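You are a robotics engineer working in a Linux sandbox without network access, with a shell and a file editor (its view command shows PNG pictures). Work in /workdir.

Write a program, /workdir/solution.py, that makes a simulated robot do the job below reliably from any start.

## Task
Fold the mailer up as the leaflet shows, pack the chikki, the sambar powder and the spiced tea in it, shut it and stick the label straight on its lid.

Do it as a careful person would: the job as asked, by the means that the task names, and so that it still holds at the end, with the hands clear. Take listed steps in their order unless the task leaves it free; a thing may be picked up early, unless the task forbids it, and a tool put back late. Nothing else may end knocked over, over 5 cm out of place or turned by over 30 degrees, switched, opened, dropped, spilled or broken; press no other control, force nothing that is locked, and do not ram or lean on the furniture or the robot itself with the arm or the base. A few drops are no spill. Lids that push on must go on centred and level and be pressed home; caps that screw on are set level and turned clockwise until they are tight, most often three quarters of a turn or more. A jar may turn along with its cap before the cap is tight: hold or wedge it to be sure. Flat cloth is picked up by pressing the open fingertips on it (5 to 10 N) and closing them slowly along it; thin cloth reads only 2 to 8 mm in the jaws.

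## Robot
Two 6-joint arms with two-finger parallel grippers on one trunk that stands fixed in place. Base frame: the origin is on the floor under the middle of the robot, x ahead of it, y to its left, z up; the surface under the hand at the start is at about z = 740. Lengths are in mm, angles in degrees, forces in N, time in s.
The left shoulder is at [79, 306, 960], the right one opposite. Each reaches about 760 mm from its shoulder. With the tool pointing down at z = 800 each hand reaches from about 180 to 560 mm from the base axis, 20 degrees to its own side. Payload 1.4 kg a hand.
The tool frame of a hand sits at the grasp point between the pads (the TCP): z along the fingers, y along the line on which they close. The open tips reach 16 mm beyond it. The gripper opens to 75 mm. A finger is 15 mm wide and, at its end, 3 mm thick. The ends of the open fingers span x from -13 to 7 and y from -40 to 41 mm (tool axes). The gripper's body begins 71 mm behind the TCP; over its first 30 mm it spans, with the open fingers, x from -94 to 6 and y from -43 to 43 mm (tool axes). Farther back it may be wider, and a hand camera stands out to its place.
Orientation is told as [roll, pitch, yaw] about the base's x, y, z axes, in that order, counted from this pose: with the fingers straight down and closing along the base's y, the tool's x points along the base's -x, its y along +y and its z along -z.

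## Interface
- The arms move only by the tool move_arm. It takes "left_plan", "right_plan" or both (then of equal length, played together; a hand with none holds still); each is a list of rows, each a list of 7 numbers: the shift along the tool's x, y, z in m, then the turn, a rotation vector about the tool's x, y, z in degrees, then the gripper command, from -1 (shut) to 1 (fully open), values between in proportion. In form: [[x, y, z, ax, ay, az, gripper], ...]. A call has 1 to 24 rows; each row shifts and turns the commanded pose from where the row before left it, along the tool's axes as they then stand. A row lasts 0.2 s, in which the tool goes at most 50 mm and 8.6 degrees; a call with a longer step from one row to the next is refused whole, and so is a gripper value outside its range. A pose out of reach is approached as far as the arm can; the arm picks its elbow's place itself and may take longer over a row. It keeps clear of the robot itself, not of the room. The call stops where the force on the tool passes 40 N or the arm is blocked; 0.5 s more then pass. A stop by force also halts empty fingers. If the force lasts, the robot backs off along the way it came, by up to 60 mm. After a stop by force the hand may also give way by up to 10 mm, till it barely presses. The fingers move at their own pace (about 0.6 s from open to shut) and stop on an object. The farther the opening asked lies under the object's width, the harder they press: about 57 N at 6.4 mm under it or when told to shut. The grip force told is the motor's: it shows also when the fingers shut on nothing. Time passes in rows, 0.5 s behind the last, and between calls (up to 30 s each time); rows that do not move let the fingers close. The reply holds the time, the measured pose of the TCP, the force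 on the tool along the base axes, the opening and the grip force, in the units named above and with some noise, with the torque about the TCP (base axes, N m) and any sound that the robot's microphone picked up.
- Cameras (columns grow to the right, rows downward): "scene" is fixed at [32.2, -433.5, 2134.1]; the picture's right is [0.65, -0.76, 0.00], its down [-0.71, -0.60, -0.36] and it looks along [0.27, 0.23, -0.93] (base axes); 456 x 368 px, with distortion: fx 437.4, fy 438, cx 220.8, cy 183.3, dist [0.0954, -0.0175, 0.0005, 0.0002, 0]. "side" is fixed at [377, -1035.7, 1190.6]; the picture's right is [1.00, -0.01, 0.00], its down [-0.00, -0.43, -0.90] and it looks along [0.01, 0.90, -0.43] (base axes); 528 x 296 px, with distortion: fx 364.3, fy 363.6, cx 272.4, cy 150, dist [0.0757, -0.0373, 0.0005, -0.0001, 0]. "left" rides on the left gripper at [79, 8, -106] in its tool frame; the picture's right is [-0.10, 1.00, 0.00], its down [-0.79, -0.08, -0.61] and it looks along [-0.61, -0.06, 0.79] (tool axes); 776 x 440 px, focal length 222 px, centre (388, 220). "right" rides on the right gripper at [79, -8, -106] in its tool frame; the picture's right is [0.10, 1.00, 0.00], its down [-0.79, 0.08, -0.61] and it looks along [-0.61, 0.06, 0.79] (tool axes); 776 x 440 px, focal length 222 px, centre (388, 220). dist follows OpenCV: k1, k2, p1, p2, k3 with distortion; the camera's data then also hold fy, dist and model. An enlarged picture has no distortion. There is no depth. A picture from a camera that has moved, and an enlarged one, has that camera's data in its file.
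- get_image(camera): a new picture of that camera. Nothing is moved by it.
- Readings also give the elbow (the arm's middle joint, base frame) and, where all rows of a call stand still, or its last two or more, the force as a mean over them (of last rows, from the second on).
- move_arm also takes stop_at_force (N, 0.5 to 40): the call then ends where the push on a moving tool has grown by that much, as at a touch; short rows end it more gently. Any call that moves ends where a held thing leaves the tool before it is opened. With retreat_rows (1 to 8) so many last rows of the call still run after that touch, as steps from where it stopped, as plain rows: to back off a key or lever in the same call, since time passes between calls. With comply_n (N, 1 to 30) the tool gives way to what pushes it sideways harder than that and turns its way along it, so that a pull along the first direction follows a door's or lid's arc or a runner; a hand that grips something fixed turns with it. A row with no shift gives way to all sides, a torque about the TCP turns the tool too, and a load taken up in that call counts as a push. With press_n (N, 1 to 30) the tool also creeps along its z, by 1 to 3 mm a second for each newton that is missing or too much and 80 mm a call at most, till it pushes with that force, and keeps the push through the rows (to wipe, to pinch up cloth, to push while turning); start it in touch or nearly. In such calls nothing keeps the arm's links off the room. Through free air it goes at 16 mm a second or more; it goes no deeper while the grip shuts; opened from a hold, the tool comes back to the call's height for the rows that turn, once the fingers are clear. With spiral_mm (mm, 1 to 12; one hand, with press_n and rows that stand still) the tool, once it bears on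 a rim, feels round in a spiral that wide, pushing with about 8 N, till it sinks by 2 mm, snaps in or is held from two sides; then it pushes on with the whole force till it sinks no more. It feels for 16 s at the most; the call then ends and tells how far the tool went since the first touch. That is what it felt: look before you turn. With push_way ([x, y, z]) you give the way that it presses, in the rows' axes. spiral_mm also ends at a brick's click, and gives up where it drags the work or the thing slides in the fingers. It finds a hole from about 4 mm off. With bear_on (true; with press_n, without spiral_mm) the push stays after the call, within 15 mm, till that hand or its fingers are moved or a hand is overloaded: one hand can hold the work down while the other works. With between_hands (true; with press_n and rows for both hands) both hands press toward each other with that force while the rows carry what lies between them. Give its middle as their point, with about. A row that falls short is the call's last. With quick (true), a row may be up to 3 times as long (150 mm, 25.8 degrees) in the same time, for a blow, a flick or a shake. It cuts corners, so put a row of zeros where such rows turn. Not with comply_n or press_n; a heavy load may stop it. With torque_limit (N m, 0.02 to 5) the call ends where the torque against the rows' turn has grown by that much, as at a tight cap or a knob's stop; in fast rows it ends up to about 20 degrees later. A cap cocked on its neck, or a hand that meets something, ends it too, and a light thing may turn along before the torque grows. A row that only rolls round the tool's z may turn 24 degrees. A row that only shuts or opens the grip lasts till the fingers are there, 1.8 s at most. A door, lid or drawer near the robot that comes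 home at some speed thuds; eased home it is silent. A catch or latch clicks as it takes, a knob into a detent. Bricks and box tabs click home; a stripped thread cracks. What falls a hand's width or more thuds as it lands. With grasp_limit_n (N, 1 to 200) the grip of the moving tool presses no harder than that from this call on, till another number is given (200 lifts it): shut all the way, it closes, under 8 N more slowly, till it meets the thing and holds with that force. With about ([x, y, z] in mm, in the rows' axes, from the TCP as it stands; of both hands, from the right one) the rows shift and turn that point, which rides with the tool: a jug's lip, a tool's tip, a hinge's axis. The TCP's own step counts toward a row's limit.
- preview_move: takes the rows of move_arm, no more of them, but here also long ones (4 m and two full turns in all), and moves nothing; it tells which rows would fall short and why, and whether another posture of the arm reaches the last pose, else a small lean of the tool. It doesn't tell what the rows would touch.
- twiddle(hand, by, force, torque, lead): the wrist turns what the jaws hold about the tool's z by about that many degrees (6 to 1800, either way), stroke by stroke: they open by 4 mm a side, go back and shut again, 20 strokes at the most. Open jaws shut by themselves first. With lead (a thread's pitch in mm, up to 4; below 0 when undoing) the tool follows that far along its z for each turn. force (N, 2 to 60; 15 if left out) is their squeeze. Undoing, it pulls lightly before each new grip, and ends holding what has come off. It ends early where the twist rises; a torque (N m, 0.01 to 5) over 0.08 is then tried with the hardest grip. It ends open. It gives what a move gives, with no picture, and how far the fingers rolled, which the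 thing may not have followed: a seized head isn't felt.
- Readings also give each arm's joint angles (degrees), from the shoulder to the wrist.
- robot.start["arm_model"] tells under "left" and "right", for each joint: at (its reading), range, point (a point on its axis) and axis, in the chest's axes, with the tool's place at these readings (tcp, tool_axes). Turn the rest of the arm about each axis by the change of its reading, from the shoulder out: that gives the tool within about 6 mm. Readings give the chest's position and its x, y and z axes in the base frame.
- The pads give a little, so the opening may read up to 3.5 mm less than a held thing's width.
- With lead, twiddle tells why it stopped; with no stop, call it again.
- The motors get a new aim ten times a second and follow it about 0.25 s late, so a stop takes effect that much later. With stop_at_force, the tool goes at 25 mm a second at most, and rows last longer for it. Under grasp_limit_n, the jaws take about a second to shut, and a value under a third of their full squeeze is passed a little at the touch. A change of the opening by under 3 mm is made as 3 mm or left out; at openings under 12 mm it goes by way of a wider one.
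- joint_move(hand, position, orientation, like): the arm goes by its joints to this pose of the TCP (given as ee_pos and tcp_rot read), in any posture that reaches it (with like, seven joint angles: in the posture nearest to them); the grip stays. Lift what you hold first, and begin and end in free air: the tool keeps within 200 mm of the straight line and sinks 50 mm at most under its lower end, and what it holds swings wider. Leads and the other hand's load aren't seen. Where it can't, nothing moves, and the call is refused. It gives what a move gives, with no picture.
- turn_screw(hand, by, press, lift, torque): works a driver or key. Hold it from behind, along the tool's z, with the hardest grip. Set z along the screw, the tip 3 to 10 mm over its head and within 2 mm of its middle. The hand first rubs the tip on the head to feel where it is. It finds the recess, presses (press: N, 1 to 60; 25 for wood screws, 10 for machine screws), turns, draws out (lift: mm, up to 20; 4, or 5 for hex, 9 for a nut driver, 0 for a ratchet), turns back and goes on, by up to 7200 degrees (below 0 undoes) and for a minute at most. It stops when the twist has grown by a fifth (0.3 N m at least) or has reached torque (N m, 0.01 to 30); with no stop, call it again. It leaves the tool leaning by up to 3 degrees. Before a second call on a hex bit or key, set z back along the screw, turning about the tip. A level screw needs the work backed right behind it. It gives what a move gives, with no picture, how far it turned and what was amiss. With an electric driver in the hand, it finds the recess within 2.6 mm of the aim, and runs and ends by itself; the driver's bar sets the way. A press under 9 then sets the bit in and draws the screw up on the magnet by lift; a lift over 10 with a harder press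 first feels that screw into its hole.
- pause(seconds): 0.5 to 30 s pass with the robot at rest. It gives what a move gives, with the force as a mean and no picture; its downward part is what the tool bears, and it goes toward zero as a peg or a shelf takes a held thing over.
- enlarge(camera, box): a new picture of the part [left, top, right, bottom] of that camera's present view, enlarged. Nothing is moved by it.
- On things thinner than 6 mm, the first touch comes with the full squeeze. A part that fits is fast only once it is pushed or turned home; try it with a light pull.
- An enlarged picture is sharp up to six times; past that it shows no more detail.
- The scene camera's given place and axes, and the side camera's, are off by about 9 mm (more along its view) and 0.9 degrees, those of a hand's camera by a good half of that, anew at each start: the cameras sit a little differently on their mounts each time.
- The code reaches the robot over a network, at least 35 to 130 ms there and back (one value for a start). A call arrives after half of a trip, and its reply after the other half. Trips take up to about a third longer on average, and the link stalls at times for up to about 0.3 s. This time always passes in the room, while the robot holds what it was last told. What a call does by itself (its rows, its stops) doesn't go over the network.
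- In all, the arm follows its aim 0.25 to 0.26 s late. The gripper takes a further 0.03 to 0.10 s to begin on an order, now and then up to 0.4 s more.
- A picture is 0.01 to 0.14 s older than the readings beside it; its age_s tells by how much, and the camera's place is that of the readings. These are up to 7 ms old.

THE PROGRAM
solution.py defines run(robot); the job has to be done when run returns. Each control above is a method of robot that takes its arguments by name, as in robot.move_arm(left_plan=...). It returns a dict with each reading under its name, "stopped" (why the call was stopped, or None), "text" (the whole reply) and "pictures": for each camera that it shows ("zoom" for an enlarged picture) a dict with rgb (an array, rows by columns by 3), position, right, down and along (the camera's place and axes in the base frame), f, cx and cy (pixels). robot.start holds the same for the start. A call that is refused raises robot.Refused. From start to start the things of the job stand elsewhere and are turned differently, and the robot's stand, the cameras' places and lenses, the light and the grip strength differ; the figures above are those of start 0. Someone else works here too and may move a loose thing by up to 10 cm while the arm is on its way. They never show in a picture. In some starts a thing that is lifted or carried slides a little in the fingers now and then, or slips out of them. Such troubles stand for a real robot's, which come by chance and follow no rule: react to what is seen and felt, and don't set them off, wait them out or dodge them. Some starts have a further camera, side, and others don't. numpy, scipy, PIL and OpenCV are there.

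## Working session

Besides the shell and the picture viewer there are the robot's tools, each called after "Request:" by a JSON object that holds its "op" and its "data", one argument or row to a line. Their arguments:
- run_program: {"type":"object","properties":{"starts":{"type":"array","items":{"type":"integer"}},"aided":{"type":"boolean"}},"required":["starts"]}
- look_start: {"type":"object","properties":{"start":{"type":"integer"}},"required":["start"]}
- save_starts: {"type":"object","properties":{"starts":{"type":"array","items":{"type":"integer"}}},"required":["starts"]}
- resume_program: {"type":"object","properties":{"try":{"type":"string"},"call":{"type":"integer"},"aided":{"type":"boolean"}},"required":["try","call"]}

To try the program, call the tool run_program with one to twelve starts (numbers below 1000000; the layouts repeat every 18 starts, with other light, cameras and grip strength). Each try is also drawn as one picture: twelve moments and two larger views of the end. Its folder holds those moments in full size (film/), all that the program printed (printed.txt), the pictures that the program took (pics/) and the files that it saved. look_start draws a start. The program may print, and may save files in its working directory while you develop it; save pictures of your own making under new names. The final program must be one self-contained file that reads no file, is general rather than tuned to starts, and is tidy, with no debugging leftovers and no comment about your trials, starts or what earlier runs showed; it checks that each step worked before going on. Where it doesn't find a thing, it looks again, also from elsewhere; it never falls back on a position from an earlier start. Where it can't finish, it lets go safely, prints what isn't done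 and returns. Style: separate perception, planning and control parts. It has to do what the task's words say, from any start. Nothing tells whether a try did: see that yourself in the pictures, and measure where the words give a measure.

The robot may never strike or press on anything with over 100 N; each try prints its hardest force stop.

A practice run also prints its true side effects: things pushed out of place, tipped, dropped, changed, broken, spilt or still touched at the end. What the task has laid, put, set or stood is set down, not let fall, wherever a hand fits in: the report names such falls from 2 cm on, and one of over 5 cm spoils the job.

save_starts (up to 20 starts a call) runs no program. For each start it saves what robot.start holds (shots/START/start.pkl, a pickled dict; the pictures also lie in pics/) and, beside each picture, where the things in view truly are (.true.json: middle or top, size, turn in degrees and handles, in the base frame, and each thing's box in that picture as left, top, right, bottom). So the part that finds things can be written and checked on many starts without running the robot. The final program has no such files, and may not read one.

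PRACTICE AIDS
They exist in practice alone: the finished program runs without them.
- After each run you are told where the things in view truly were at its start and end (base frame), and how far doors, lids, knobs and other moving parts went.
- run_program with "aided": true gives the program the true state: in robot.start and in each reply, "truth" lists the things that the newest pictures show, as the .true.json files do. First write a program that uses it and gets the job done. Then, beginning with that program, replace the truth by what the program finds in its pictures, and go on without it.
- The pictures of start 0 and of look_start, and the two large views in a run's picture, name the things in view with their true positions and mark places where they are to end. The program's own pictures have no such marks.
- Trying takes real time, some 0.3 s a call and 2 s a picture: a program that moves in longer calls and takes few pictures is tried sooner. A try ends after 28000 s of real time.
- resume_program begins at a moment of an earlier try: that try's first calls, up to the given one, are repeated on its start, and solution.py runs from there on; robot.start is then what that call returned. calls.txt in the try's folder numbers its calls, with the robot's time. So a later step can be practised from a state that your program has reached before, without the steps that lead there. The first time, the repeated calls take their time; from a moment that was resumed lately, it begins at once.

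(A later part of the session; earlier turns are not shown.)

```bash
cd /workdir; ls; wc -l parts/*; cat dev/x_go.py; cat dev/log.py
```

```text
build.sh
dev
dev_v2
log.txt
parts
parts_v1
parts_v2
parts_v3
parts_v4
parts_v5
parts_v6
parts_v7
parts_v8
pics
runs
shots
solution.py
start0
viz
   119 parts/10_geometry.py
    77 parts/15_mailer.py
   126 parts/20_kinematics.py
    49 parts/25_shapes.py
   104 parts/30_camera.py
   101 parts/32_sketch.py
   166 parts/34_belief.py
   191 parts/36_things.py
   238 parts/38_scene.py
   119 parts/40_room.py
   162 parts/42_aims.py
   612 parts/44_manoeuvres.py
   191 parts/46_layout.py
   140 parts/50_control.py
   307 parts/55_crew.py
   231 parts/60_things.py
   283 parts/62_walls.py
   159 parts/64_lid.py
    94 parts/70_job.py
  3469 total
GUARD=False
def _run(robot):
    crew=Crew(robot); find_everything(crew); crew.scene.label_margin=0
    g=Crew.go
    def go(c,h,*a,**k):
        r=g(c,h,*a,**k); n=RB[0].n; P(c.motion.reply['text'][:0])
        cv2.imwrite('own_%d.jpg'%n,robot.get_image(camera=h.name)['pictures'][h.name]['rgb'][...,::-1])
        if 'side' in robot.start['pictures']:
            p=robot.start['pictures']['side']; v=View(p); x,y=v.project(apply(inverse(camera_pose(p)),(c.scene.feeder@LABEL_ON_FEEDER@pose((0,-40,0)))[:3,3]))
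            cv2.imwrite('side_%d.jpg'%n,robot.enlarge(camera='side',box=[int(x-44),int(y-30),int(x+44),int(y+20)])['pictures']['zoom']['rgb'][...,::-1])
        P('      cmd-reading',difference(h.reading,h.command),thing('label')); return r
    Crew.go=go
    take_label(crew)


# ---------------------------------------------------------------- development logging
import pickle, time, traceback
np.set_printoptions(precision=1,suppress=True,linewidth=200)
LOGF=open('log.txt','w'); DATA=[]; TANG={}; TRUE={}; CREW=[None]; RB=[None]; FAKE=False; STOP_AFTER=None
def P(*a): print(*a,file=LOGF,flush=True)
_print=print
def print(*a,**k):
    if k: return _print(*a,**k)
    _print('!!! #%d'%RB[0].n,*a,file=LOGF,flush=True); NT[0]+=1
    if NT[0]>MAXT: raise Halt()
GUARD=True; NT=[0]; MAXT=9; MAXCLOCK=1600
class Halt(BaseException): pass
TNAMES={'mailer front wall':'front','mailer back wall':'back','mailer lid':'lid','mailer tuck flap':'flap'}
for s_,w_ in ((1,'right'),(-1,'left')):
    TNAMES.update({f'mailer {w_} front ear':('front ear',s_),f'mailer {w_} back ear':('back ear',s_),f'mailer {w_} outer wall':('outer',s_),f'mailer {w_} wall top':('top',s_),f'mailer {w_} inner wall':('inner',s_),f'mailer {w_} lid wing':('wing',s_),f'mailer {w_} wing':('wing',s_)})
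def short(k): return k if isinstance(k,str) else ''.join(str(w)[0] for w in k[0].split())+('+-'[k[1]<0] if k[0]!='thing' else str(k[1]))
def xyz(F): return '(%.0f %.0f %.0f)'%(F[0,3],F[1,3],heading(F[:,0]))
class Count:
    def __init__(s,robot): s.r,s.n,s.start,s.Refused,s.clock=robot,0,robot.start,robot.Refused,0; s.upd(robot.start)
    def upd(s,r):
        s.clock=r.get('clock',s.clock)
        for t in r.get('truth',[]):
            TRUE[t['name']]=t
            if t['name'] in TNAMES and 'now' in t: TANG[TNAMES[t['name']]]=t['now']
    def __getattr__(s,k):
        def f(**a):
            if s.clock>MAXCLOCK: raise Halt()
            s.n+=1; r=getattr(s.r,k)(**a); s.upd(r)
            if r.get('stopped'): P('#%d'%s.n,'STOP',k,[x for x in a if 'plan' in x],r['stopped'][:150])
            for l in r.get('text','').split('\n'):
                if 'heard' in l or 'now the measured' in l: P('#%d'%s.n,'TEXT',l[:150])
            return r
        return f
def shape(names=None):
    c=CREW[0]; t=TRUE.get('mailer'); o='E'+xyz(c.frame)+(' T(%.0f %.0f %.0f t%s)'%(*t['centre'][:2],t['yaw'],t['tilt']) if t else '')
    return o+' '+' '.join('%s=%d/%d'%(short(k),round(v),round(TANG.get(k,0))) for k,v in c.angles.items() if (k in names if names is not None else abs(v)>2.5 or abs(TANG.get(k,0))>2.5) or abs(v-TANG.get(k,v))>7)
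def thing(n):
    t=TRUE.get(n); return '%s T(%.0f %.0f %.0f y%.0f t%s)'%(n[:6],*t['centre'],t['yaw'],t.get('tilt')) if t else ''
def brief(v):
    if isinstance(v,tuple): return '('+','.join(map(brief,v))+')'
    if isinstance(v,np.ndarray) and v.shape==(3,3): return 't%d>%d,c%d'%(round(np.degrees(np.arccos(np.clip(-v[2,2],-1,1)))),round(heading(-v[:,2])),round(heading(v[:,0])))
    if isinstance(v,np.ndarray) and v.shape==(4,4): return xyz(v)
    return str(v)
def limits(m,F,blocks,other):
    o=[]
    for a,ch in m.stages():
        q,mar=m.hand.errors.reading_for(a.into(F).tcp); d=Room(F,{**m.angles,**ch},blocks,other,m.touched).eases(arm_balls(m.hand.errors,q,a.gap),m.working); lim=Linkage.LIMITS
        j=np.minimum(q-lim[:,0],lim[:,1]-q); d['J%d'%(j.argmin()+1) if j.min()<=mar+0.01 else 'reach']=(mar-3)/11; n=min(d,key=d.get); o.append('%.1f%s'%(d[n],short(n)))
    return ' '.join(o)
def wrap_(owner,name,after=None,before=None):
    f=getattr(owner,name) if owner else globals()[name]
    def g(*a,**k):
        if before: before(*a,**k)
        r=f(*a,**k)
        if after: after(r,*a,**k)
        return r
    setattr(owner,name,g) if owner else globals().__setitem__(name,g)
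def arg(x): return x.name[0].upper() if isinstance(x,Hand) else short(x) if isinstance(x,(str,tuple)) and len(x) and isinstance(x[0],str) else type(x).__name__ if isinstance(x,Manoeuvre) else ''
for n_ in 'survey calibrate seek_carton pick_up set_down shove drag start_panel fold_front fold_back fold_ear raise_side roll_side tuck_side draw_tabs_in free_finger seek_feeder seat_side fold_on_lid roll_wing shut_lid take_label lay_label smooth_label stick_label'.split():
    wrap_(None,n_,before=lambda c,*a,n=n_,**k:P('== #%d t%.0f cpu%.0f'%(RB[0].n,RB[0].clock,time.process_time()),n,*[arg(x) for x in a]),
          after=lambda r,c,*a,n=n_,**k:P('   ->',*([thing('label')] if 'label' in n else [thing(x) for x in CARTONS] if n in('pick_up','set_down','seek_carton') else [shape()])))
wrap_(None,'survey',after=lambda r,c:P('   things',*['%s%s %s'%(n[:6],xyz(b.frame),thing(n)) for n,b in c.scene.cartons.items()],'feeder',xyz(c.scene.feeder),thing('label feeder'),'edge',xyz(c.scene.ground.edge),'leaflet',c.scene.leaflet and xyz(c.scene.leaflet.frame)))
wrap_(None,'choose_place',after=lambda r,st,*a:remoteness(r,a[0])>1 and P('   place',xyz(r),*['%s%s %.2f'%(type(m).__name__[:6],m.hand.name[0].upper(),e) for x in st for e,m in [best_of(x,r,a[3])] if e<0.6]))
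wrap_(None,'plan_shove',after=lambda r,h,F,*a:P('   plan_shove',r and (xyz(F@r[0].move),[(n.spot[:2],brief(n.variant)) for n in r])))
wrap_(None,'best_of',after=lambda r,ms,F,bl:isinstance(r[1],Carry) and P('   carry',r[1].hand.name[0].upper(),'%.2f'%r[0],brief(r[1].variant),limits(r[1],F,bl,None)))
wrap_(None,'route',after=lambda r,*a,**k:r[1]<12 and P('   route room %.0f'%r[1],len(r[0])))
wrap_(Crew,'choose',after=lambda r,c,m,o=None:P('   choose',type(m).__name__,m.hand.name[0].upper(),'%.2f'%r,brief(m.variant),limits(m,c.frame,c.scene.blocks(),o) if r<0.6 else ''))
wrap_(Crew,'recover',after=lambda r,c:P('   recovered',shape()))
wrap_(Crew,'park',before=lambda c,h,*a:P('   park',h.name[0].upper()))
wrap_(Crew,'__init__',after=lambda r,c,*a:CREW.__setitem__(0,c))
wrap_(Crew,'grip',after=lambda r,c,h,*a,**k:P('   #%d grip %.1f'%(RB[0].n,h.gap)))
def went(r,c,h,*aims,**k):
    e=c.miss(h,aims[-1]); F=np.array(c.motion.reply[h.name+'_wrist_force'])@c.frame[:3,:3]
    P('     #%d go %s'%(RB[0].n,h.name[0].upper()),aims[-1].place,'e',e,'trim',h.trim,'F',F,'g%.1f'%h.gap+('/%.0f'%c.motion.reply[h.name+'_grip_force'] if h.gap<25 and h.aim.gap<h.gap else ''),' '.join('%s=%d'%(short(k),round(v)) for k,v in TANG.items() if abs(v-LAST.get(k,0))>1.5)); LAST.update({k:v for k,v in TANG.items() if abs(v-LAST.get(k,0))>1.5})
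LAST={}
wrap_(Crew,'go',after=went)
def before_fit(s,shot,guesses=()):
    DATA.append(dict(n=RB[0].n,cam=shot.hand.name,values=s.belief.values.copy(),cov=np.float32(s.belief.covariance),postures=[h.errors.posture for h in s.hands],q=[h.q for h in s.hands],gaps=[h.gap for h in s.hands],palettes={h.name:v for h,v in s.palettes.items()},guesses=list(guesses),ang=dict(TANG),truth=dict(TRUE)))
    s.was=apply(inverse(s.frame)@shot.hand.tcp,(0,0,16))
def after_fit(r,s,shot,guesses=()):
    sk=Fit(s.belief,shot.view,shot.hand.errors,shot.camera).sketch(); m_=sk.matches(); s.quality,s.points=m_.sum()/(len(m_)+5),len(m_)
    P('    #%d look %s %s q%.2f/%d'%(RB[0].n,shot.hand.name[0].upper(),r,s.quality,s.points),'d',apply(inverse(s.frame)@shot.hand.tcp,(0,0,16))-s.was,shape(guesses[0] if guesses else ()))
    im=np.clip(shot.view.rgb,0,255).astype(np.uint8).copy()
    for p,q in zip(sk.pixels,sk.matches()): cv2.circle(im,(int(p[0]*4),int(p[1]*4)),4,(0,255,0) if q>.4 else (255,0,0),-1,shift=2)
    cv2.putText(im,'%d %s %.2f'%(RB[0].n,shot.hand.name,s.quality),(5,430),0,0.6,(255,255,0),2); cv2.imwrite('look_%04d_%s.jpg'%(RB[0].n,shot.hand.name[0]),im[...,::-1])
wrap_(Scene,'fit',after=after_fit,before=before_fit)
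wrap_(Scene,'find_carton',after=lambda r,s,sg,n,*a,**k:P('    find',r,n,xyz(s.cartons[n].frame) if n in s.cartons else 'BOX'*bool(r),thing(n)))
wrap_(Scene,'sharpen_carton',after=lambda r,s,n:P('    sharpen',r,xyz(s.cartons[n].frame),thing(n)))
wrap_(Scene,'find_label',after=lambda r,s,*a:P('    label %.2f'%r[1],xyz(r[0]),thing('label')))
class Pk(pickle.Pickler):
    def persistent_id(s,o):
        if isinstance(o,type) and globals().get(o.__name__) is o and o.__module__==Crew.__module__: return 'C'+o.__name__
        if o is RB[0]: return 'robot'
        if isinstance(o,Shot) or (isinstance(o,dict) and 'left_ee_pos' in o): return 'none'
        if isinstance(o,tuple) and len(o)==3 and isinstance(o[0],list) and isinstance(o[1],np.ndarray) and isinstance(o[2],list): return 'none'
        if isinstance(o,Ground) and not s.whole: return 'ground'
def dump(o,f,whole=False):
    with open(f,'wb') as h: p=Pk(h); p.whole=whole; p.dump(o)
def load(f,ground=None):
    u=type('U',(pickle.Unpickler,),{'persistent_load':lambda s,i:{'robot':RB[0],'none':None,'ground':ground}[i] if i[0]!='C' else globals()[i[1:]]})
    return u(open(f,'rb')).load()
def restore(run,n):
    c=load('/workdir/runs/%s/ck_%d.pkl'%(run,n),load('/workdir/runs/%s/ck_ground.pkl'%run)); b=c.scene.belief
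    for eye,part in b.part.items(): eye.values=b.values[part[0]:part[-1]+1]
    if not hasattr(c,'doubts'): c.doubts=c.scene.doubts={}
    if not hasattr(c,"stick"): c.stick=None
    if not hasattr(b,"give"): b.give=np.array([0.2 if name == "base" or name[0] == "top" else 1 for name in NAMES])
    CREW[0]=c; RB[0].n=n; c.motion.reply=RB[0].start; return c
def checkpoint(c,*a,**k):
    import os
    if GUARD and TRUE and max(abs(c.angles[k]-TANG.get(k,c.angles[k])) for k in ('front','back','lid',('outer',1),('outer',-1)))>28: P('GUARD',shape()); raise Halt()
    if c.scene.surveyed:
        if not os.path.exists('ck_ground.pkl'): dump(c.scene.ground,'ck_ground.pkl',True)
        dump(c,'ck_%d.pkl'%RB[0].n)
for n_ in 'move_carton shove drag start_panel fold_front fold_back fold_ear raise_side roll_side seat_side raise_lid fold_wing fold_flap roll_wing shut_lid stick_label'.split(): wrap_(None,n_,before=checkpoint)
_run=run; RESUME=None; TWEAK=lambda robot:None
def run(robot):
    RB[0]=Count(robot); TWEAK(robot); pickle.dump({k:v for k,v in robot.start.items()},open('start.pkl','wb'))
    if STOP_AFTER:
        for k in list(STEPS)[STOP_AFTER:]: del STEPS[k]
    try:
        if RESUME: RESUME[2](restore(*RESUME[:2]))
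        else: _run(RB[0])
    except Halt: P('HALT')
    except Exception: P('CRASH',traceback.format_exc()[-1200:])
    P('END #%d t%.0f cpu%.0f'%(RB[0].n,RB[0].clock,time.process_time()),shape(),thing('label'),*[thing(x) for x in CARTONS])
    pickle.dump(DATA,open('data.pkl','wb'))
```

Request:
{"op": "run_program", "data": {
  "starts": [46,50],
  "aided": true
}}

```text
start 46: the program ran to its end; ended at 57 s after 37 calls; force stops 0; side effects: parcel label is still touched; picture: runs/094_start46/film.png
truly, at the start (base frame, mm): mailer middle [391.0, -20.0, 741.0], turned -73.0 degrees; chikki middle [373.0, -516.0, 749.0], turned -139.0 degrees; mailer inside top [395.0, -19.0, 743.0], turned -73.0 degrees; sambar powder middle [370.0, 331.0, 751.0], turned 179.0 degrees; spiced tea middle [294.0, -304.0, 751.0], turned -154.0 degrees; label middle [545.0, -311.0, 815.0], turned -74.0 degrees; mailer right inner wall middle [449.0, -210.0, 741.0], turned to 0.0 degrees (shut 90.0, open 0.0); mailer right front ear middle [341.0, -162.0, 741.0], turned to -0.0 degrees (shut 90.0, open 0.0); mailer right wall top middle [439.0, -178.0, 741.0], turned to 0.0 degrees (shut 90.0, open 0.0); mailer right outer wall middle [429.0, -144.0, 741.0], turned to -0.0 degrees (shut 90.0, open 0.0); label feeder middle [581.0, -300.0, 777.0], turned -74.0 degrees; mailer left inner wall middle [333.0, 170.0, 741.0], turned to 0.0 degrees (shut 90.0, open 0.0); mailer right back ear middle [511.0, -110.0, 741.0], turned to 0.0 degrees (shut 90.0, open 0.0); mailer left wall top middle [343.0, 138.0, 741.0], turned to 0.0 degrees (shut 90.0, open 0.0); mailer front wall middle [304.0, -46.0, 741.0], turned to 0.0 degrees (shut 90.0, open 0.0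); mailer left outer wall middle [353.0, 104.0, 741.0], turned to -0.0 degrees (shut 90.0, open 0.0)
truly, at the end (base frame, mm): mailer middle [391.0, -20.0, 741.0], turned -73.0 degrees; chikki middle [373.0, -516.0, 749.0], turned -139.0 degrees; mailer inside top [395.0, -19.0, 743.0], turned -73.0 degrees; sambar powder middle [370.0, 331.0, 751.0], turned 179.0 degrees; spiced tea middle [294.0, -304.0, 751.0], turned -154.0 degrees; label middle [552.0, -307.0, 866.0], turned -74.0 degrees; label feeder middle [582.0, -300.0, 777.0], turned -74.0 degrees; mailer right inner wall middle [449.0, -210.0, 741.0], turned to 0.0 degrees (shut 90.0, open 0.0); mailer left inner wall middle [333.0, 170.0, 741.0], turned to 0.0 degrees (shut 90.0, open 0.0); mailer right wall top middle [439.0, -178.0, 741.0], turned to 0.0 degrees (shut 90.0, open 0.0); mailer left wall top middle [343.0, 138.0, 741.0], turned to 0.0 degrees (shut 90.0, open 0.0); mailer left back ear middle [441.0, 122.0, 741.0], turned to 0.0 degrees (shut 90.0, open 0.0); mailer right outer wall middle [429.0, -144.0, 741.0], turned to -0.0 degrees (shut 90.0, open 0.0); mailer left outer wall middle [353.0, 104.0, 741.0], turned to -0.0 degrees (shut 90.0, open 0.0); mailer right back ear middle [511.0, -110.0, 741.0], turned to 0.0 degrees (shut 90.0, open 0.0); mailer left lid wing middle [531.0, 138.0, 741.0], turned to 0.0 degrees (shut 90.0, open 0.0)
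truly, parts that move: mailer right inner wall turns from 90 (shut) to 0 (open) degrees: 0 at the start, 0 to 0 on the way, 0 at the end; mailer right front ear turns from 90 (shut) to 0 (open) degrees: -0 at the start, -0 to -0 on the way, -0 at the end; mailer right wall top turns from 90 (shut) to 0 (open) degrees: 0 at the start, 0 to 0 on the way, 0 at the end; mailer right outer wall turns from 90 (shut) to 0 (open) degrees: -0 at the start, -0 to -0 on the way, -0 at the end; mailer left inner wall turns from 90 (shut) to 0 (open) degrees: 0 at the start, 0 to 0 on the way, 0 at the end; mailer right back ear turns from 90 (shut) to 0 (open) degrees: 0 at the start, 0 to 0 on the way, 0 at the end; mailer left wall top turns from 90 (shut) to 0 (open) degrees: 0 at the start, 0 to 0 on the way, 0 at the end; mailer front wall turns from 90 (shut) to 0 (open) degrees: 0 at the start, 0 to 0 on the way, 0 at the end

start 50: the program ran to its end; ended at 56 s after 37 calls; force stops 0; side effects: parcel label is still touched; picture: runs/094_start50/film.png
truly, at the start (base frame, mm): mailer middle [255.0, 18.0, 741.0], turned -88.0 degrees; chikki middle [308.0, -394.0, 749.0], turned 10.0 degrees; mailer inside top [259.0, 18.0, 743.0], turned -88.0 degrees; sambar powder middle [368.0, 337.0, 751.0], turned 66.0 degrees; spiced tea middle [561.0, -397.0, 751.0], turned -14.0 degrees; label middle [422.0, -241.0, 815.0], turned -110.0 degrees; mailer back wall middle [345.0, 22.0, 741.0], turned to -0.0 degrees (shut 90.0, open 0.0); mailer left outer wall middle [250.0, 148.0, 741.0], turned to -0.0 degrees (shut 90.0, open 0.0); mailer front wall middle [165.0, 15.0, 741.0], turned to 0.0 degrees (shut 90.0, open 0.0); mailer left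 back ear middle [339.0, 143.0, 741.0], turned to 0.0 degrees (shut 90.0, open 0.0); mailer left wall top middle [248.0, 183.0, 741.0], turned to 0.0 degrees (shut 90.0, open 0.0); mailer left front ear middle [161.0, 136.0, 741.0], turned to -0.0 degrees (shut 90.0, open 0.0); mailer right outer wall middle [260.0, -112.0, 741.0], turned to -0.0 degrees (shut 90.0, open 0.0); mailer lid middle [434.0, 25.0, 741.0], turned to -0.0 degrees (shut 90.0, open 0.0); mailer right back ear middle [349.0, -99.0, 741.0], turned to 0.0 degrees (shut 90.0, open 0.0); mailer left inner wall middle [247.0, 217.0, 741.0], turned to 0.0 degrees (shut 90.0, open 0.0)
truly, at the end (base frame, mm): mailer middle [255.0, 18.0, 741.0], turned -88.0 degrees; chikki middle [308.0, -394.0, 749.0], turned 10.0 degrees; mailer inside top [259.0, 18.0, 743.0], turned -88.0 degrees; sambar powder middle [368.0, 337.0, 751.0], turned 66.0 degrees; spiced tea middle [561.0, -397.0, 751.0], turned -14.0 degrees; label middle [425.0, -232.0, 854.0], turned -110.0 degrees; label feeder middle [458.0, -254.0, 777.0], turned -110.0 degrees; mailer right back ear middle [349.0, -99.0, 741.0], turned to 0.0 degrees (shut 90.0, open 0.0); mailer right inner wall middle [263.0, -181.0, 741.0], turned to 0.0 degrees (shut 90.0, open 0.0); mailer right wall top middle [261.0, -147.0, 741.0], turned to 0.0 degrees (shut 90.0, open 0.0); mailer right lid wing middle [439.0, -85.0, 741.0], turned to 0.0 degrees (shut 90.0, open 0.0); mailer right outer wall middle [260.0, -112.0, 741.0], turned to -0.0 degrees (shut 90.0, open 0.0); mailer right front ear middle [170.0, -106.0, 741.0], turned to -0.0 degrees (shut 90.0, open 0.0); mailer back wall middle [345.0, 22.0, 741.0], turned to -0.0 degrees (shut 90.0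, open 0.0); mailer lid middle [434.0, 25.0, 741.0], turned to -0.0 degrees (shut 90.0, open 0.0); mailer tuck flap middle [519.0, 29.0, 741.0], turned to -0.0 degrees (shut 90.0, open 0.0)
truly, parts that move: mailer back wall turns from 90 (shut) to 0 (open) degrees: -0 at the start, -0 to -0 on the way, -0 at the end; mailer left outer wall turns from 90 (shut) to 0 (open) degrees: -0 at the start, -0 to -0 on the way, -0 at the end; mailer front wall turns from 90 (shut) to 0 (open) degrees: 0 at the start, 0 to 0 on the way, 0 at the end; mailer left back ear turns from 90 (shut) to 0 (open) degrees: 0 at the start, 0 to 0 on the way, 0 at the end; mailer left wall top turns from 90 (shut) to 0 (open) degrees: 0 at the start, 0 to 0 on the way, 0 at the end; mailer left front ear turns from 90 (shut) to 0 (open) degrees: -0 at the start, -0 to -0 on the way, -0 at the end; mailer right outer wall turns from 90 (shut) to 0 (open) degrees: -0 at the start, -0 to -0 on the way, -0 at the end; mailer lid turns from 90 (shut) to 0 (open) degrees: -0 at the start, -0 to -0 on the way, -0 at the end
```

```bash
cd /workdir; cat runs/094_start46/log.txt | tail -40; cat runs/094_start50/log.txt | tail -30; ls runs/094_start46 runs/094_start50; cat parts/64_lid.py
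```

```text
    #8 look L True q0.67/414 d [-3.  -5.3 -1. ] E(397 -18 -73) T(391 -20 -73 t0) 
    #8 look R True q0.88/409 d [-0.6 -2.  -2.2] E(397 -19 -73) T(391 -20 -73 t0) 
    find True sambar powder (378 332 0) sambar T(370 331 751 y179 t0)
    find True chikki (379 -513 41) chikki T(373 -516 749 y-139 t0)
    find True spiced tea (299 -300 23) spiced T(294 -304 751 y-154 t0)
== #8 t8 cpu4 calibrate L
    #10 look L True q0.83/255 d [-4.2  5.1 -2.5] E(396 -19 -73) T(391 -20 -73 t0) 
    #12 look L True q0.76/266 d [-5.5  5.5 -1.6] E(395 -22 -73) T(391 -20 -73 t0) 
    #14 look L True q0.79/322 d [-0.5 -0.3 -0.8] E(395 -22 -73) T(391 -20 -73 t0) 
   park L
   -> E(394 -22 -73) T(391 -20 -73 t0) 
== #15 t25 cpu6 calibrate R
    #17 look R True q0.92/301 d [-0.8 -2.2 -1.7] E(395 -21 -73) T(391 -20 -73 t0) 
    #19 look R True q0.92/266 d [ 0.3  2.3 -0.5] E(394 -23 -73) T(391 -20 -73 t0) 
   park L
    #22 look R True q0.94/323 d [-0.6 -0.2  0.2] E(393 -23 -73) T(391 -20 -73 t0) 
   park R
   -> E(393 -23 -73) T(391 -20 -73 t0) 
    find True sambar powder (374 328 -2) sambar T(370 331 751 y179 t0)
    find True chikki (373 -519 42) chikki T(373 -516 749 y-139 t0)
    find True spiced tea (295 -306 23) spiced T(294 -304 751 y-154 t0)
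   -> E(393 -23 -73) T(391 -20 -73 t0) 
   things sambar(374 328 -2) sambar T(370 331 751 y179 t0) chikki(373 -519 42) chikki T(373 -516 749 y-139 t0) spiced(295 -306 23) spiced T(294 -304 751 y-154 t0) feeder (585 -301 -73) label  T(581 -300 777 y-74 t0) edge (222 0 0) leaflet (770 -33 0)
== #23 t40 cpu8 take_label
    #25 look R True q0.73/21 d [-1.3 -0.5 -1. ] E(393 -23 -73) T(391 -20 -73 t0) 
    label 0.97 (545 -315 -75) label T(545 -311 815 y-74 t0)
     #26 go R [321.3   5.8  85.7] e [-0.7  1.   0. ] trim [ 0.6 -0.8 -0. ] F [ 0.1 -1.3  1.9] g26.3 

      cmd-reading [-1.3 -0.5  1.   0.1  0.   0.1] label T(545 -311 815 y-74 t0)
     #29 go R [321.9  28.4  75.1] e [ 1.  -1.2  0.5] trim [-0.2  0.1 -0.4] F [-0.1 -1.3  0.4] g26.3 

      cmd-reading [-0.  -0.4  2.5  0.1  0.1  0.1] label T(545 -311 815 y-74 t0)
     #32 go R [321.9  28.4  75.1] e [4.1 5.  8. ] trim [-0.2  0.1 -0.4] F [ 2.5 -0.7  2.7] g0.4/59 

      cmd-reading [ 3.9 -9.2  0.7  1.7  0.2  0.7] label T(552 -312 821 y-74 t0)
     #35 go R [322.2  40.4 145.1] e [-0.1  0.7 -0.4] trim [-0.2  0.1 -0.4] F [ 0.2  0.2 -1.5] g0.4/59 

      cmd-reading [-0.6  4.5 -0.3 -0.1 -0.  -0. ] label T(552 -307 866 y-74 t32)
   -> label T(552 -307 866 y-74 t32)
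END #37 t57 cpu9 E(393 -23 -73) T(391 -20 -73 t0)  label T(552 -307 866 y-74 t32) sambar T(370 331 751 y179 t0) chikki T(373 -516 749 y-139 t0) spiced T(294 -304 751 y-154 t0)
   -> E(244 16 -87) T(255 18 -88 t0) 
== #15 t24 cpu5 calibrate R
    #17 look R True q0.81/252 d [ 3.7  0.3 -3.2] E(243 17 -88) T(255 18 -88 t0) 
    #19 look R True q0.72/215 d [-0.6  2.5 -0.1] E(242 16 -88) T(255 18 -88 t0) 
    #21 look R True q0.59/294 d [ 0.8 -1.1 -0.1] E(242 16 -88) T(255 18 -88 t0) 
   park R
   -> E(242 15 -88) T(255 18 -88 t0) 
    find True sambar powder (355 335 66) sambar T(368 337 751 y66 t0)
    find True chikki (295 -397 8) chikki T(308 -394 749 y10 t0)
    find True spiced tea (549 -397 169) spiced T(561 -397 751 y-14 t0)
   -> E(242 15 -88) T(255 18 -88 t0) 
   things sambar(355 335 66) sambar T(368 337 751 y66 t0) chikki(295 -397 8) chikki T(308 -394 749 y10 t0) spiced(549 -397 169) spiced T(561 -397 751 y-14 t0) feeder (448 -256 -109) label  T(458 -254 777 y-110 t0) edge (186 0 2) leaflet (624 259 14)
== #22 t38 cpu7 take_label
   park R
    #25 look L True q0.87/68 d [ 1.9 -0.2  0.7] E(241 16 -88) T(255 18 -88 t0) 
    label 0.86 (412 -243 -109) label T(422 -241 815 y-110 t0)
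     #26 go L [255.9 103.1  85.2] e [-11.5  -1.2  -0.8] trim [9.2 0.9 0.6] F [-3.2 -1.3  1.3] g26.6 

      cmd-reading [ 0.2 -1.3  1.1  0.4  0.   0.3] label T(422 -241 815 y-110 t0)
     #29 go L [258.  125.9  75. ] e [-13.8  -3.5   2. ] trim [16.   3.7 -1. ] F [ 0.8  0.1 -0.8] g26.6 

      cmd-reading [ 0.6 -2.7  1.9  0.3  0.1  0.2] label T(422 -241 815 y-110 t0)
     #32 go L [258.  125.9  75. ] e [-11.1  -1.5  15.2] trim [16.   3.7 -1. ] F [1.8 0.2 2.4] g0.2/60 

      cmd-reading [  3.6 -16.2   6.    1.8  -0.    1.9] label T(423 -242 821 y-110 t1)
     #35 go L [262.4 137.  145. ] e [-22.2  -4.6  -4.5] trim [16.   3.7 -1. ] F [-3.1 -0.5  0.3] g0.2/60 

      cmd-reading [-0.4  4.7 -0.7 -0.  -0.1 -0.4] label T(425 -232 854 y-110 t33)
   -> label T(425 -232 854 y-110 t33)
END #37 t56 cpu8 E(241 16 -88) T(255 18 -88 t0)  label T(425 -232 854 y-110 t33) sambar T(368 337 751 y66 t0) chikki T(308 -394 749 y10 t0) spiced T(561 -397 751 y-14 t0)
runs/094_start46:
calls.txt
data.pkl
film
film.png
log.txt
look_0004_l.jpg
look_0004_r.jpg
look_0008_l.jpg
look_0008_r.jpg
look_0010_l.jpg
look_0012_l.jpg
look_0014_l.jpg
look_0017_r.jpg
look_0019_r.jpg
look_0022_r.jpg
look_0025_r.jpg
own_26.jpg
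own_29.jpg
own_32.jpg
own_35.jpg
pics
printed.txt
side_26.jpg
side_29.jpg
side_32.jpg
side_35.jpg
solution.py
start.pkl

runs/094_start50:
calls.txt
data.pkl
film
film.png
log.txt
look_0004_l.jpg
look_0004_r.jpg
look_0008_l.jpg
look_0008_r.jpg
look_0010_l.jpg
look_0012_l.jpg
look_0014_l.jpg
look_0017_r.jpg
look_0019_r.jpg
look_0021_r.jpg
look_0025_l.jpg
own_26.jpg
own_29.jpg
own_32.jpg
own_35.jpg
pics
printed.txt
side_26.jpg
side_29.jpg
side_32.jpg
side_35.jpg
solution.py
start.pkl


# ============================================================================
# Control: closing the lid and labelling it
# ============================================================================

def wall_holder(crew, hand):
    side = -hand.sign
    return Press(hand, crew.angles, [(side * 95.5, y, WALL_TOP) for y in (0, -20, -40)], walls(side))


def load_holder(crew, hand):
    """A hand bears on the topmost carton in the box, out of the way of the wings."""
    middle, level = BERTHS["spiced tea"]
    top = CARD + level + CARTONS["spiced tea"][2]
    return Press(hand, crew.angles, [(middle + x, y, top) for x in (-13, 0, 13) for y in (-15, 0)], ["base"])


def fold_on_lid(crew, fold, holder, hold):
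    """Folds a wing or the flap, or only stands the lid up."""
    hand, angles = fold.hand, crew.angles
    crew.engage(fold, holder, 15)

    def ready(gap, out=0):
        return fold.aim(angles["lid"], angles[fold.name], gap, out)

    crew.approach(hand, lambda: ready(34, 42))
    crew.go(hand, ready(34, 35), gain=0.8)
    crew.go(hand, ready(34), gain=0.5, step=20)
    crew.grip(hand, ready(0), rows=3)
    way, (lid, rest) = fold.way(), fold.end()
    for part in (way[0:3], way[2:5], way[4:7]):
        shapes = [shape for a, b in zip(part, part[1:]) for shape in np.linspace(a, b, 5)[1:]]
        crew.go(hand, *[fold.aim(*shape) for shape in shapes], gain=0.3, turn=7)
    require(hand.gap > 1, "the card has slipped out")
    crew.wait(hold)
    crew.go(hand, *[fold.aim(*shape) for shape in np.linspace(way[-1], (fold.leave, rest), 9)[1:]], turn=7)
    crew.wait(3)
    crew.insist(hand, fold.aim(lid, rest), *[fold.aim(lid, rest, 34)] * 3, fold.aim(lid, rest, 34, 40))
    crew.inspect(hand, {fold.name: rest, "lid": lid}, 7)


def raise_lid(crew):
    fold = make_room(crew, *[LidRaise(hand, crew.angles) for hand in crew.hands])
    fold_on_lid(crew, fold, wall_holder(crew, crew.other(fold.hand)), 0.5)


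def fold_wing(crew, hand):
    fold = make_room(crew, LidFold(hand, crew.angles, ("wing", -hand.sign)))
    fold_on_lid(crew, fold, load_holder(crew, crew.other(hand)), 2)


def fold_flap(crew):
    fold_on_lid(crew, make_room(crew, LidFold(crew.right, crew.angles, "flap")), wall_holder(crew, crew.left), 3)


def roll_wing(crew, hand):
    roll = crew.engage(make_room(crew, WingRoll(hand, crew.angles)), load_holder(crew, crew.other(hand)), 15)
    crew.approach(hand, lambda: roll.ready(35))
    crew.go(hand, roll.ready(), gain=0.8)
    lid, stops = crew.angles["lid"], [crew.angles[roll.wing]] + roll.way() + [roll.TOP]
    for a, b in zip(stops, stops[1:]):
        crew.go(hand, *[roll.aim(roll.shape(angle, lid)) for angle in np.linspace(a, b, 4)[1:]], gain=0.6, step=8)
    crew.wait(4)
    free = roll.aim(roll.shape(88, lid), load=0)
    crew.ease_off(hand, roll.aim(roll.shape(roll.TOP, lid)), roll.aim(roll.shape(135, lid), load=0.5),
                  roll.aim(roll.shape(120, lid), load=0, gap=60), step=15)
    crew.go(hand, free, free.moved((roll.side * 50, 0, 20)), step=15)
    crew.inspect(hand, {roll.wing: 91}, 6, crew.short_of({roll.wing: 91}))


def shut_lid(crew):
    hand = crew.right
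    shut = crew.engage(make_room(crew, Shut(hand, crew.angles)), wall_holder(crew, crew.left), 15)
    if crew.angles["lid"] < 62:
        crew.approach(hand, lambda: shut.ready(25))
        crew.go(hand, shut.ready(10), gain=0.8)
        for aim, _ in shut.way():
            crew.go(hand, aim, gain=0.4, step=5)
    else:  # only the flap within the front wall keeps the lid so low
        crew.approach(hand, lambda: shut.press(70, 85, 0, 35))
        crew.go(hand, shut.press(70, 85, 0, 10), gain=0.8)
    crew.go(hand, shut.press(80, 85, 1.4), gain=0.5, step=8)
    crew.go(hand, shut.press(90, 95, 1.4), shut.press(90, 95, 3), step=4)
    crew.wait(4)
    home = crew.miss(hand, shut.press(90, 95, 0))[2] < 4
    crew.go(hand, shut.press(90, 95, 0), shut.press(90, 95, 0, 70))
    crew.release(crew.left)
    crew.scene.expect({"flap": 90 if home else 102}, 3, 4 if home else 12)
    expected = {"lid": 90 if home else 73}
    crew.inspect(hand, expected, 2.5 if home else 5, crew.short_of(expected))


def take_label(crew):
    """Pinches the label's free end and peels it off the feeder."""
    scene = crew.scene

    def source():
        return crew.local(scene.feeder @ LABEL_ON_FEEDER)

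    stick = plan_stick(crew.hands, crew.frame, crew.angles, source(), scene.blocks())
    hand = stick.hand
    crew.make_way(crew.other(hand), stick.sweep(crew.frame))
    crew.approach(hand, lambda: stick.view().into(source()))
    label, share = scene.find_label(scene.feeder @ LABEL_ON_FEEDER)
    if share < 0.4:
        seek_feeder(crew)
        raise Trouble("the label isn't where it was")
    label = crew.local(label)
    crew.go(hand, stick.grip(26, 25).into(label), gain=0.8, step=20)
    crew.go(hand, stick.grip(26).into(label), gain=0.8, step=10)
    hand.load, crew.stick = stick.load(), stick
    crew.go(hand, *[stick.grip(0).into(label)] * 4, step=8, may_stop=True)
    crew.go(hand, *[stick.grip(0, 0, up).moved(EY * y).into(label) for up, y in ((10, 1), (25, 5), (45, 12), (70, 12))],
            step=5)


def lay_label(crew, stick):
    """Lowers the label from its far end on; the other hand pins that end while the fingers slide off the near one."""
    hand, other = stick.hand, crew.other(stick.hand)
    pin = label_presser(other, crew.angles, 28)
    crew.choose(pin, stick.low_sweep(crew.frame))
    crew.swing(hand, stick.lay(58).moved(EZ * 25))
    crew.scene.look(hand)
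    for up in (12, 6):
        crew.go(hand, stick.lay(58).moved(EZ * up), gain=0.8)
    for up in (54, 45, 32, 20):
        crew.go(hand, stick.lay(up), gain=0.5, step=4)
    crew.swing(other, pin.aim().moved(EZ * 10).backed(40), make_way=False)
    crew.go(other, pin.aim().moved(EZ * 10), gain=0.8)
    crew.go(other, pin.aim(), pin.aim().pressing(8), step=4)
    other.hold, hand.load, crew.stick = pin, None, None
    crew.go(hand, stick.lay(12), *[stick.lay(12, 12)] * 4)
    crew.go(hand, stick.lay(12, 12, 20), step=3)
    crew.go(hand, stick.lay(12, 12, 50), step=6)
    crew.park(hand)


def smooth_label(crew, hand):
    """Presses the label on, from its far end to its near one."""
    for y in (0, -20, -36):
        aim = label_presser(hand, crew.angles, y)
        crew.choose(aim)
        aim = aim.aim()
        crew.go(hand, crew.here(hand), crew.here(hand).moved(EZ * 14), aim.moved(EZ * 14), step=12)
        crew.go(hand, aim, aim.pressing(8), step=4)
    crew.release(hand)


def stick_label(crew):
    if crew.stick is None:
        take_label(crew)
    stick = crew.stick
    lay_label(crew, stick)
    smooth_label(crew, crew.other(stick.hand))
    crew.scene.expect({}, 0)
    crew.approach(stick.hand, lambda: Aim((0, -20, WALL_TOP + 60), stance(-90), 75))
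    label, share = crew.scene.find_label(crew.frame @ LABEL_ON_LID, 10, 12)
    crew.scene.label = crew.local(label) if share > 0.4 else None
```

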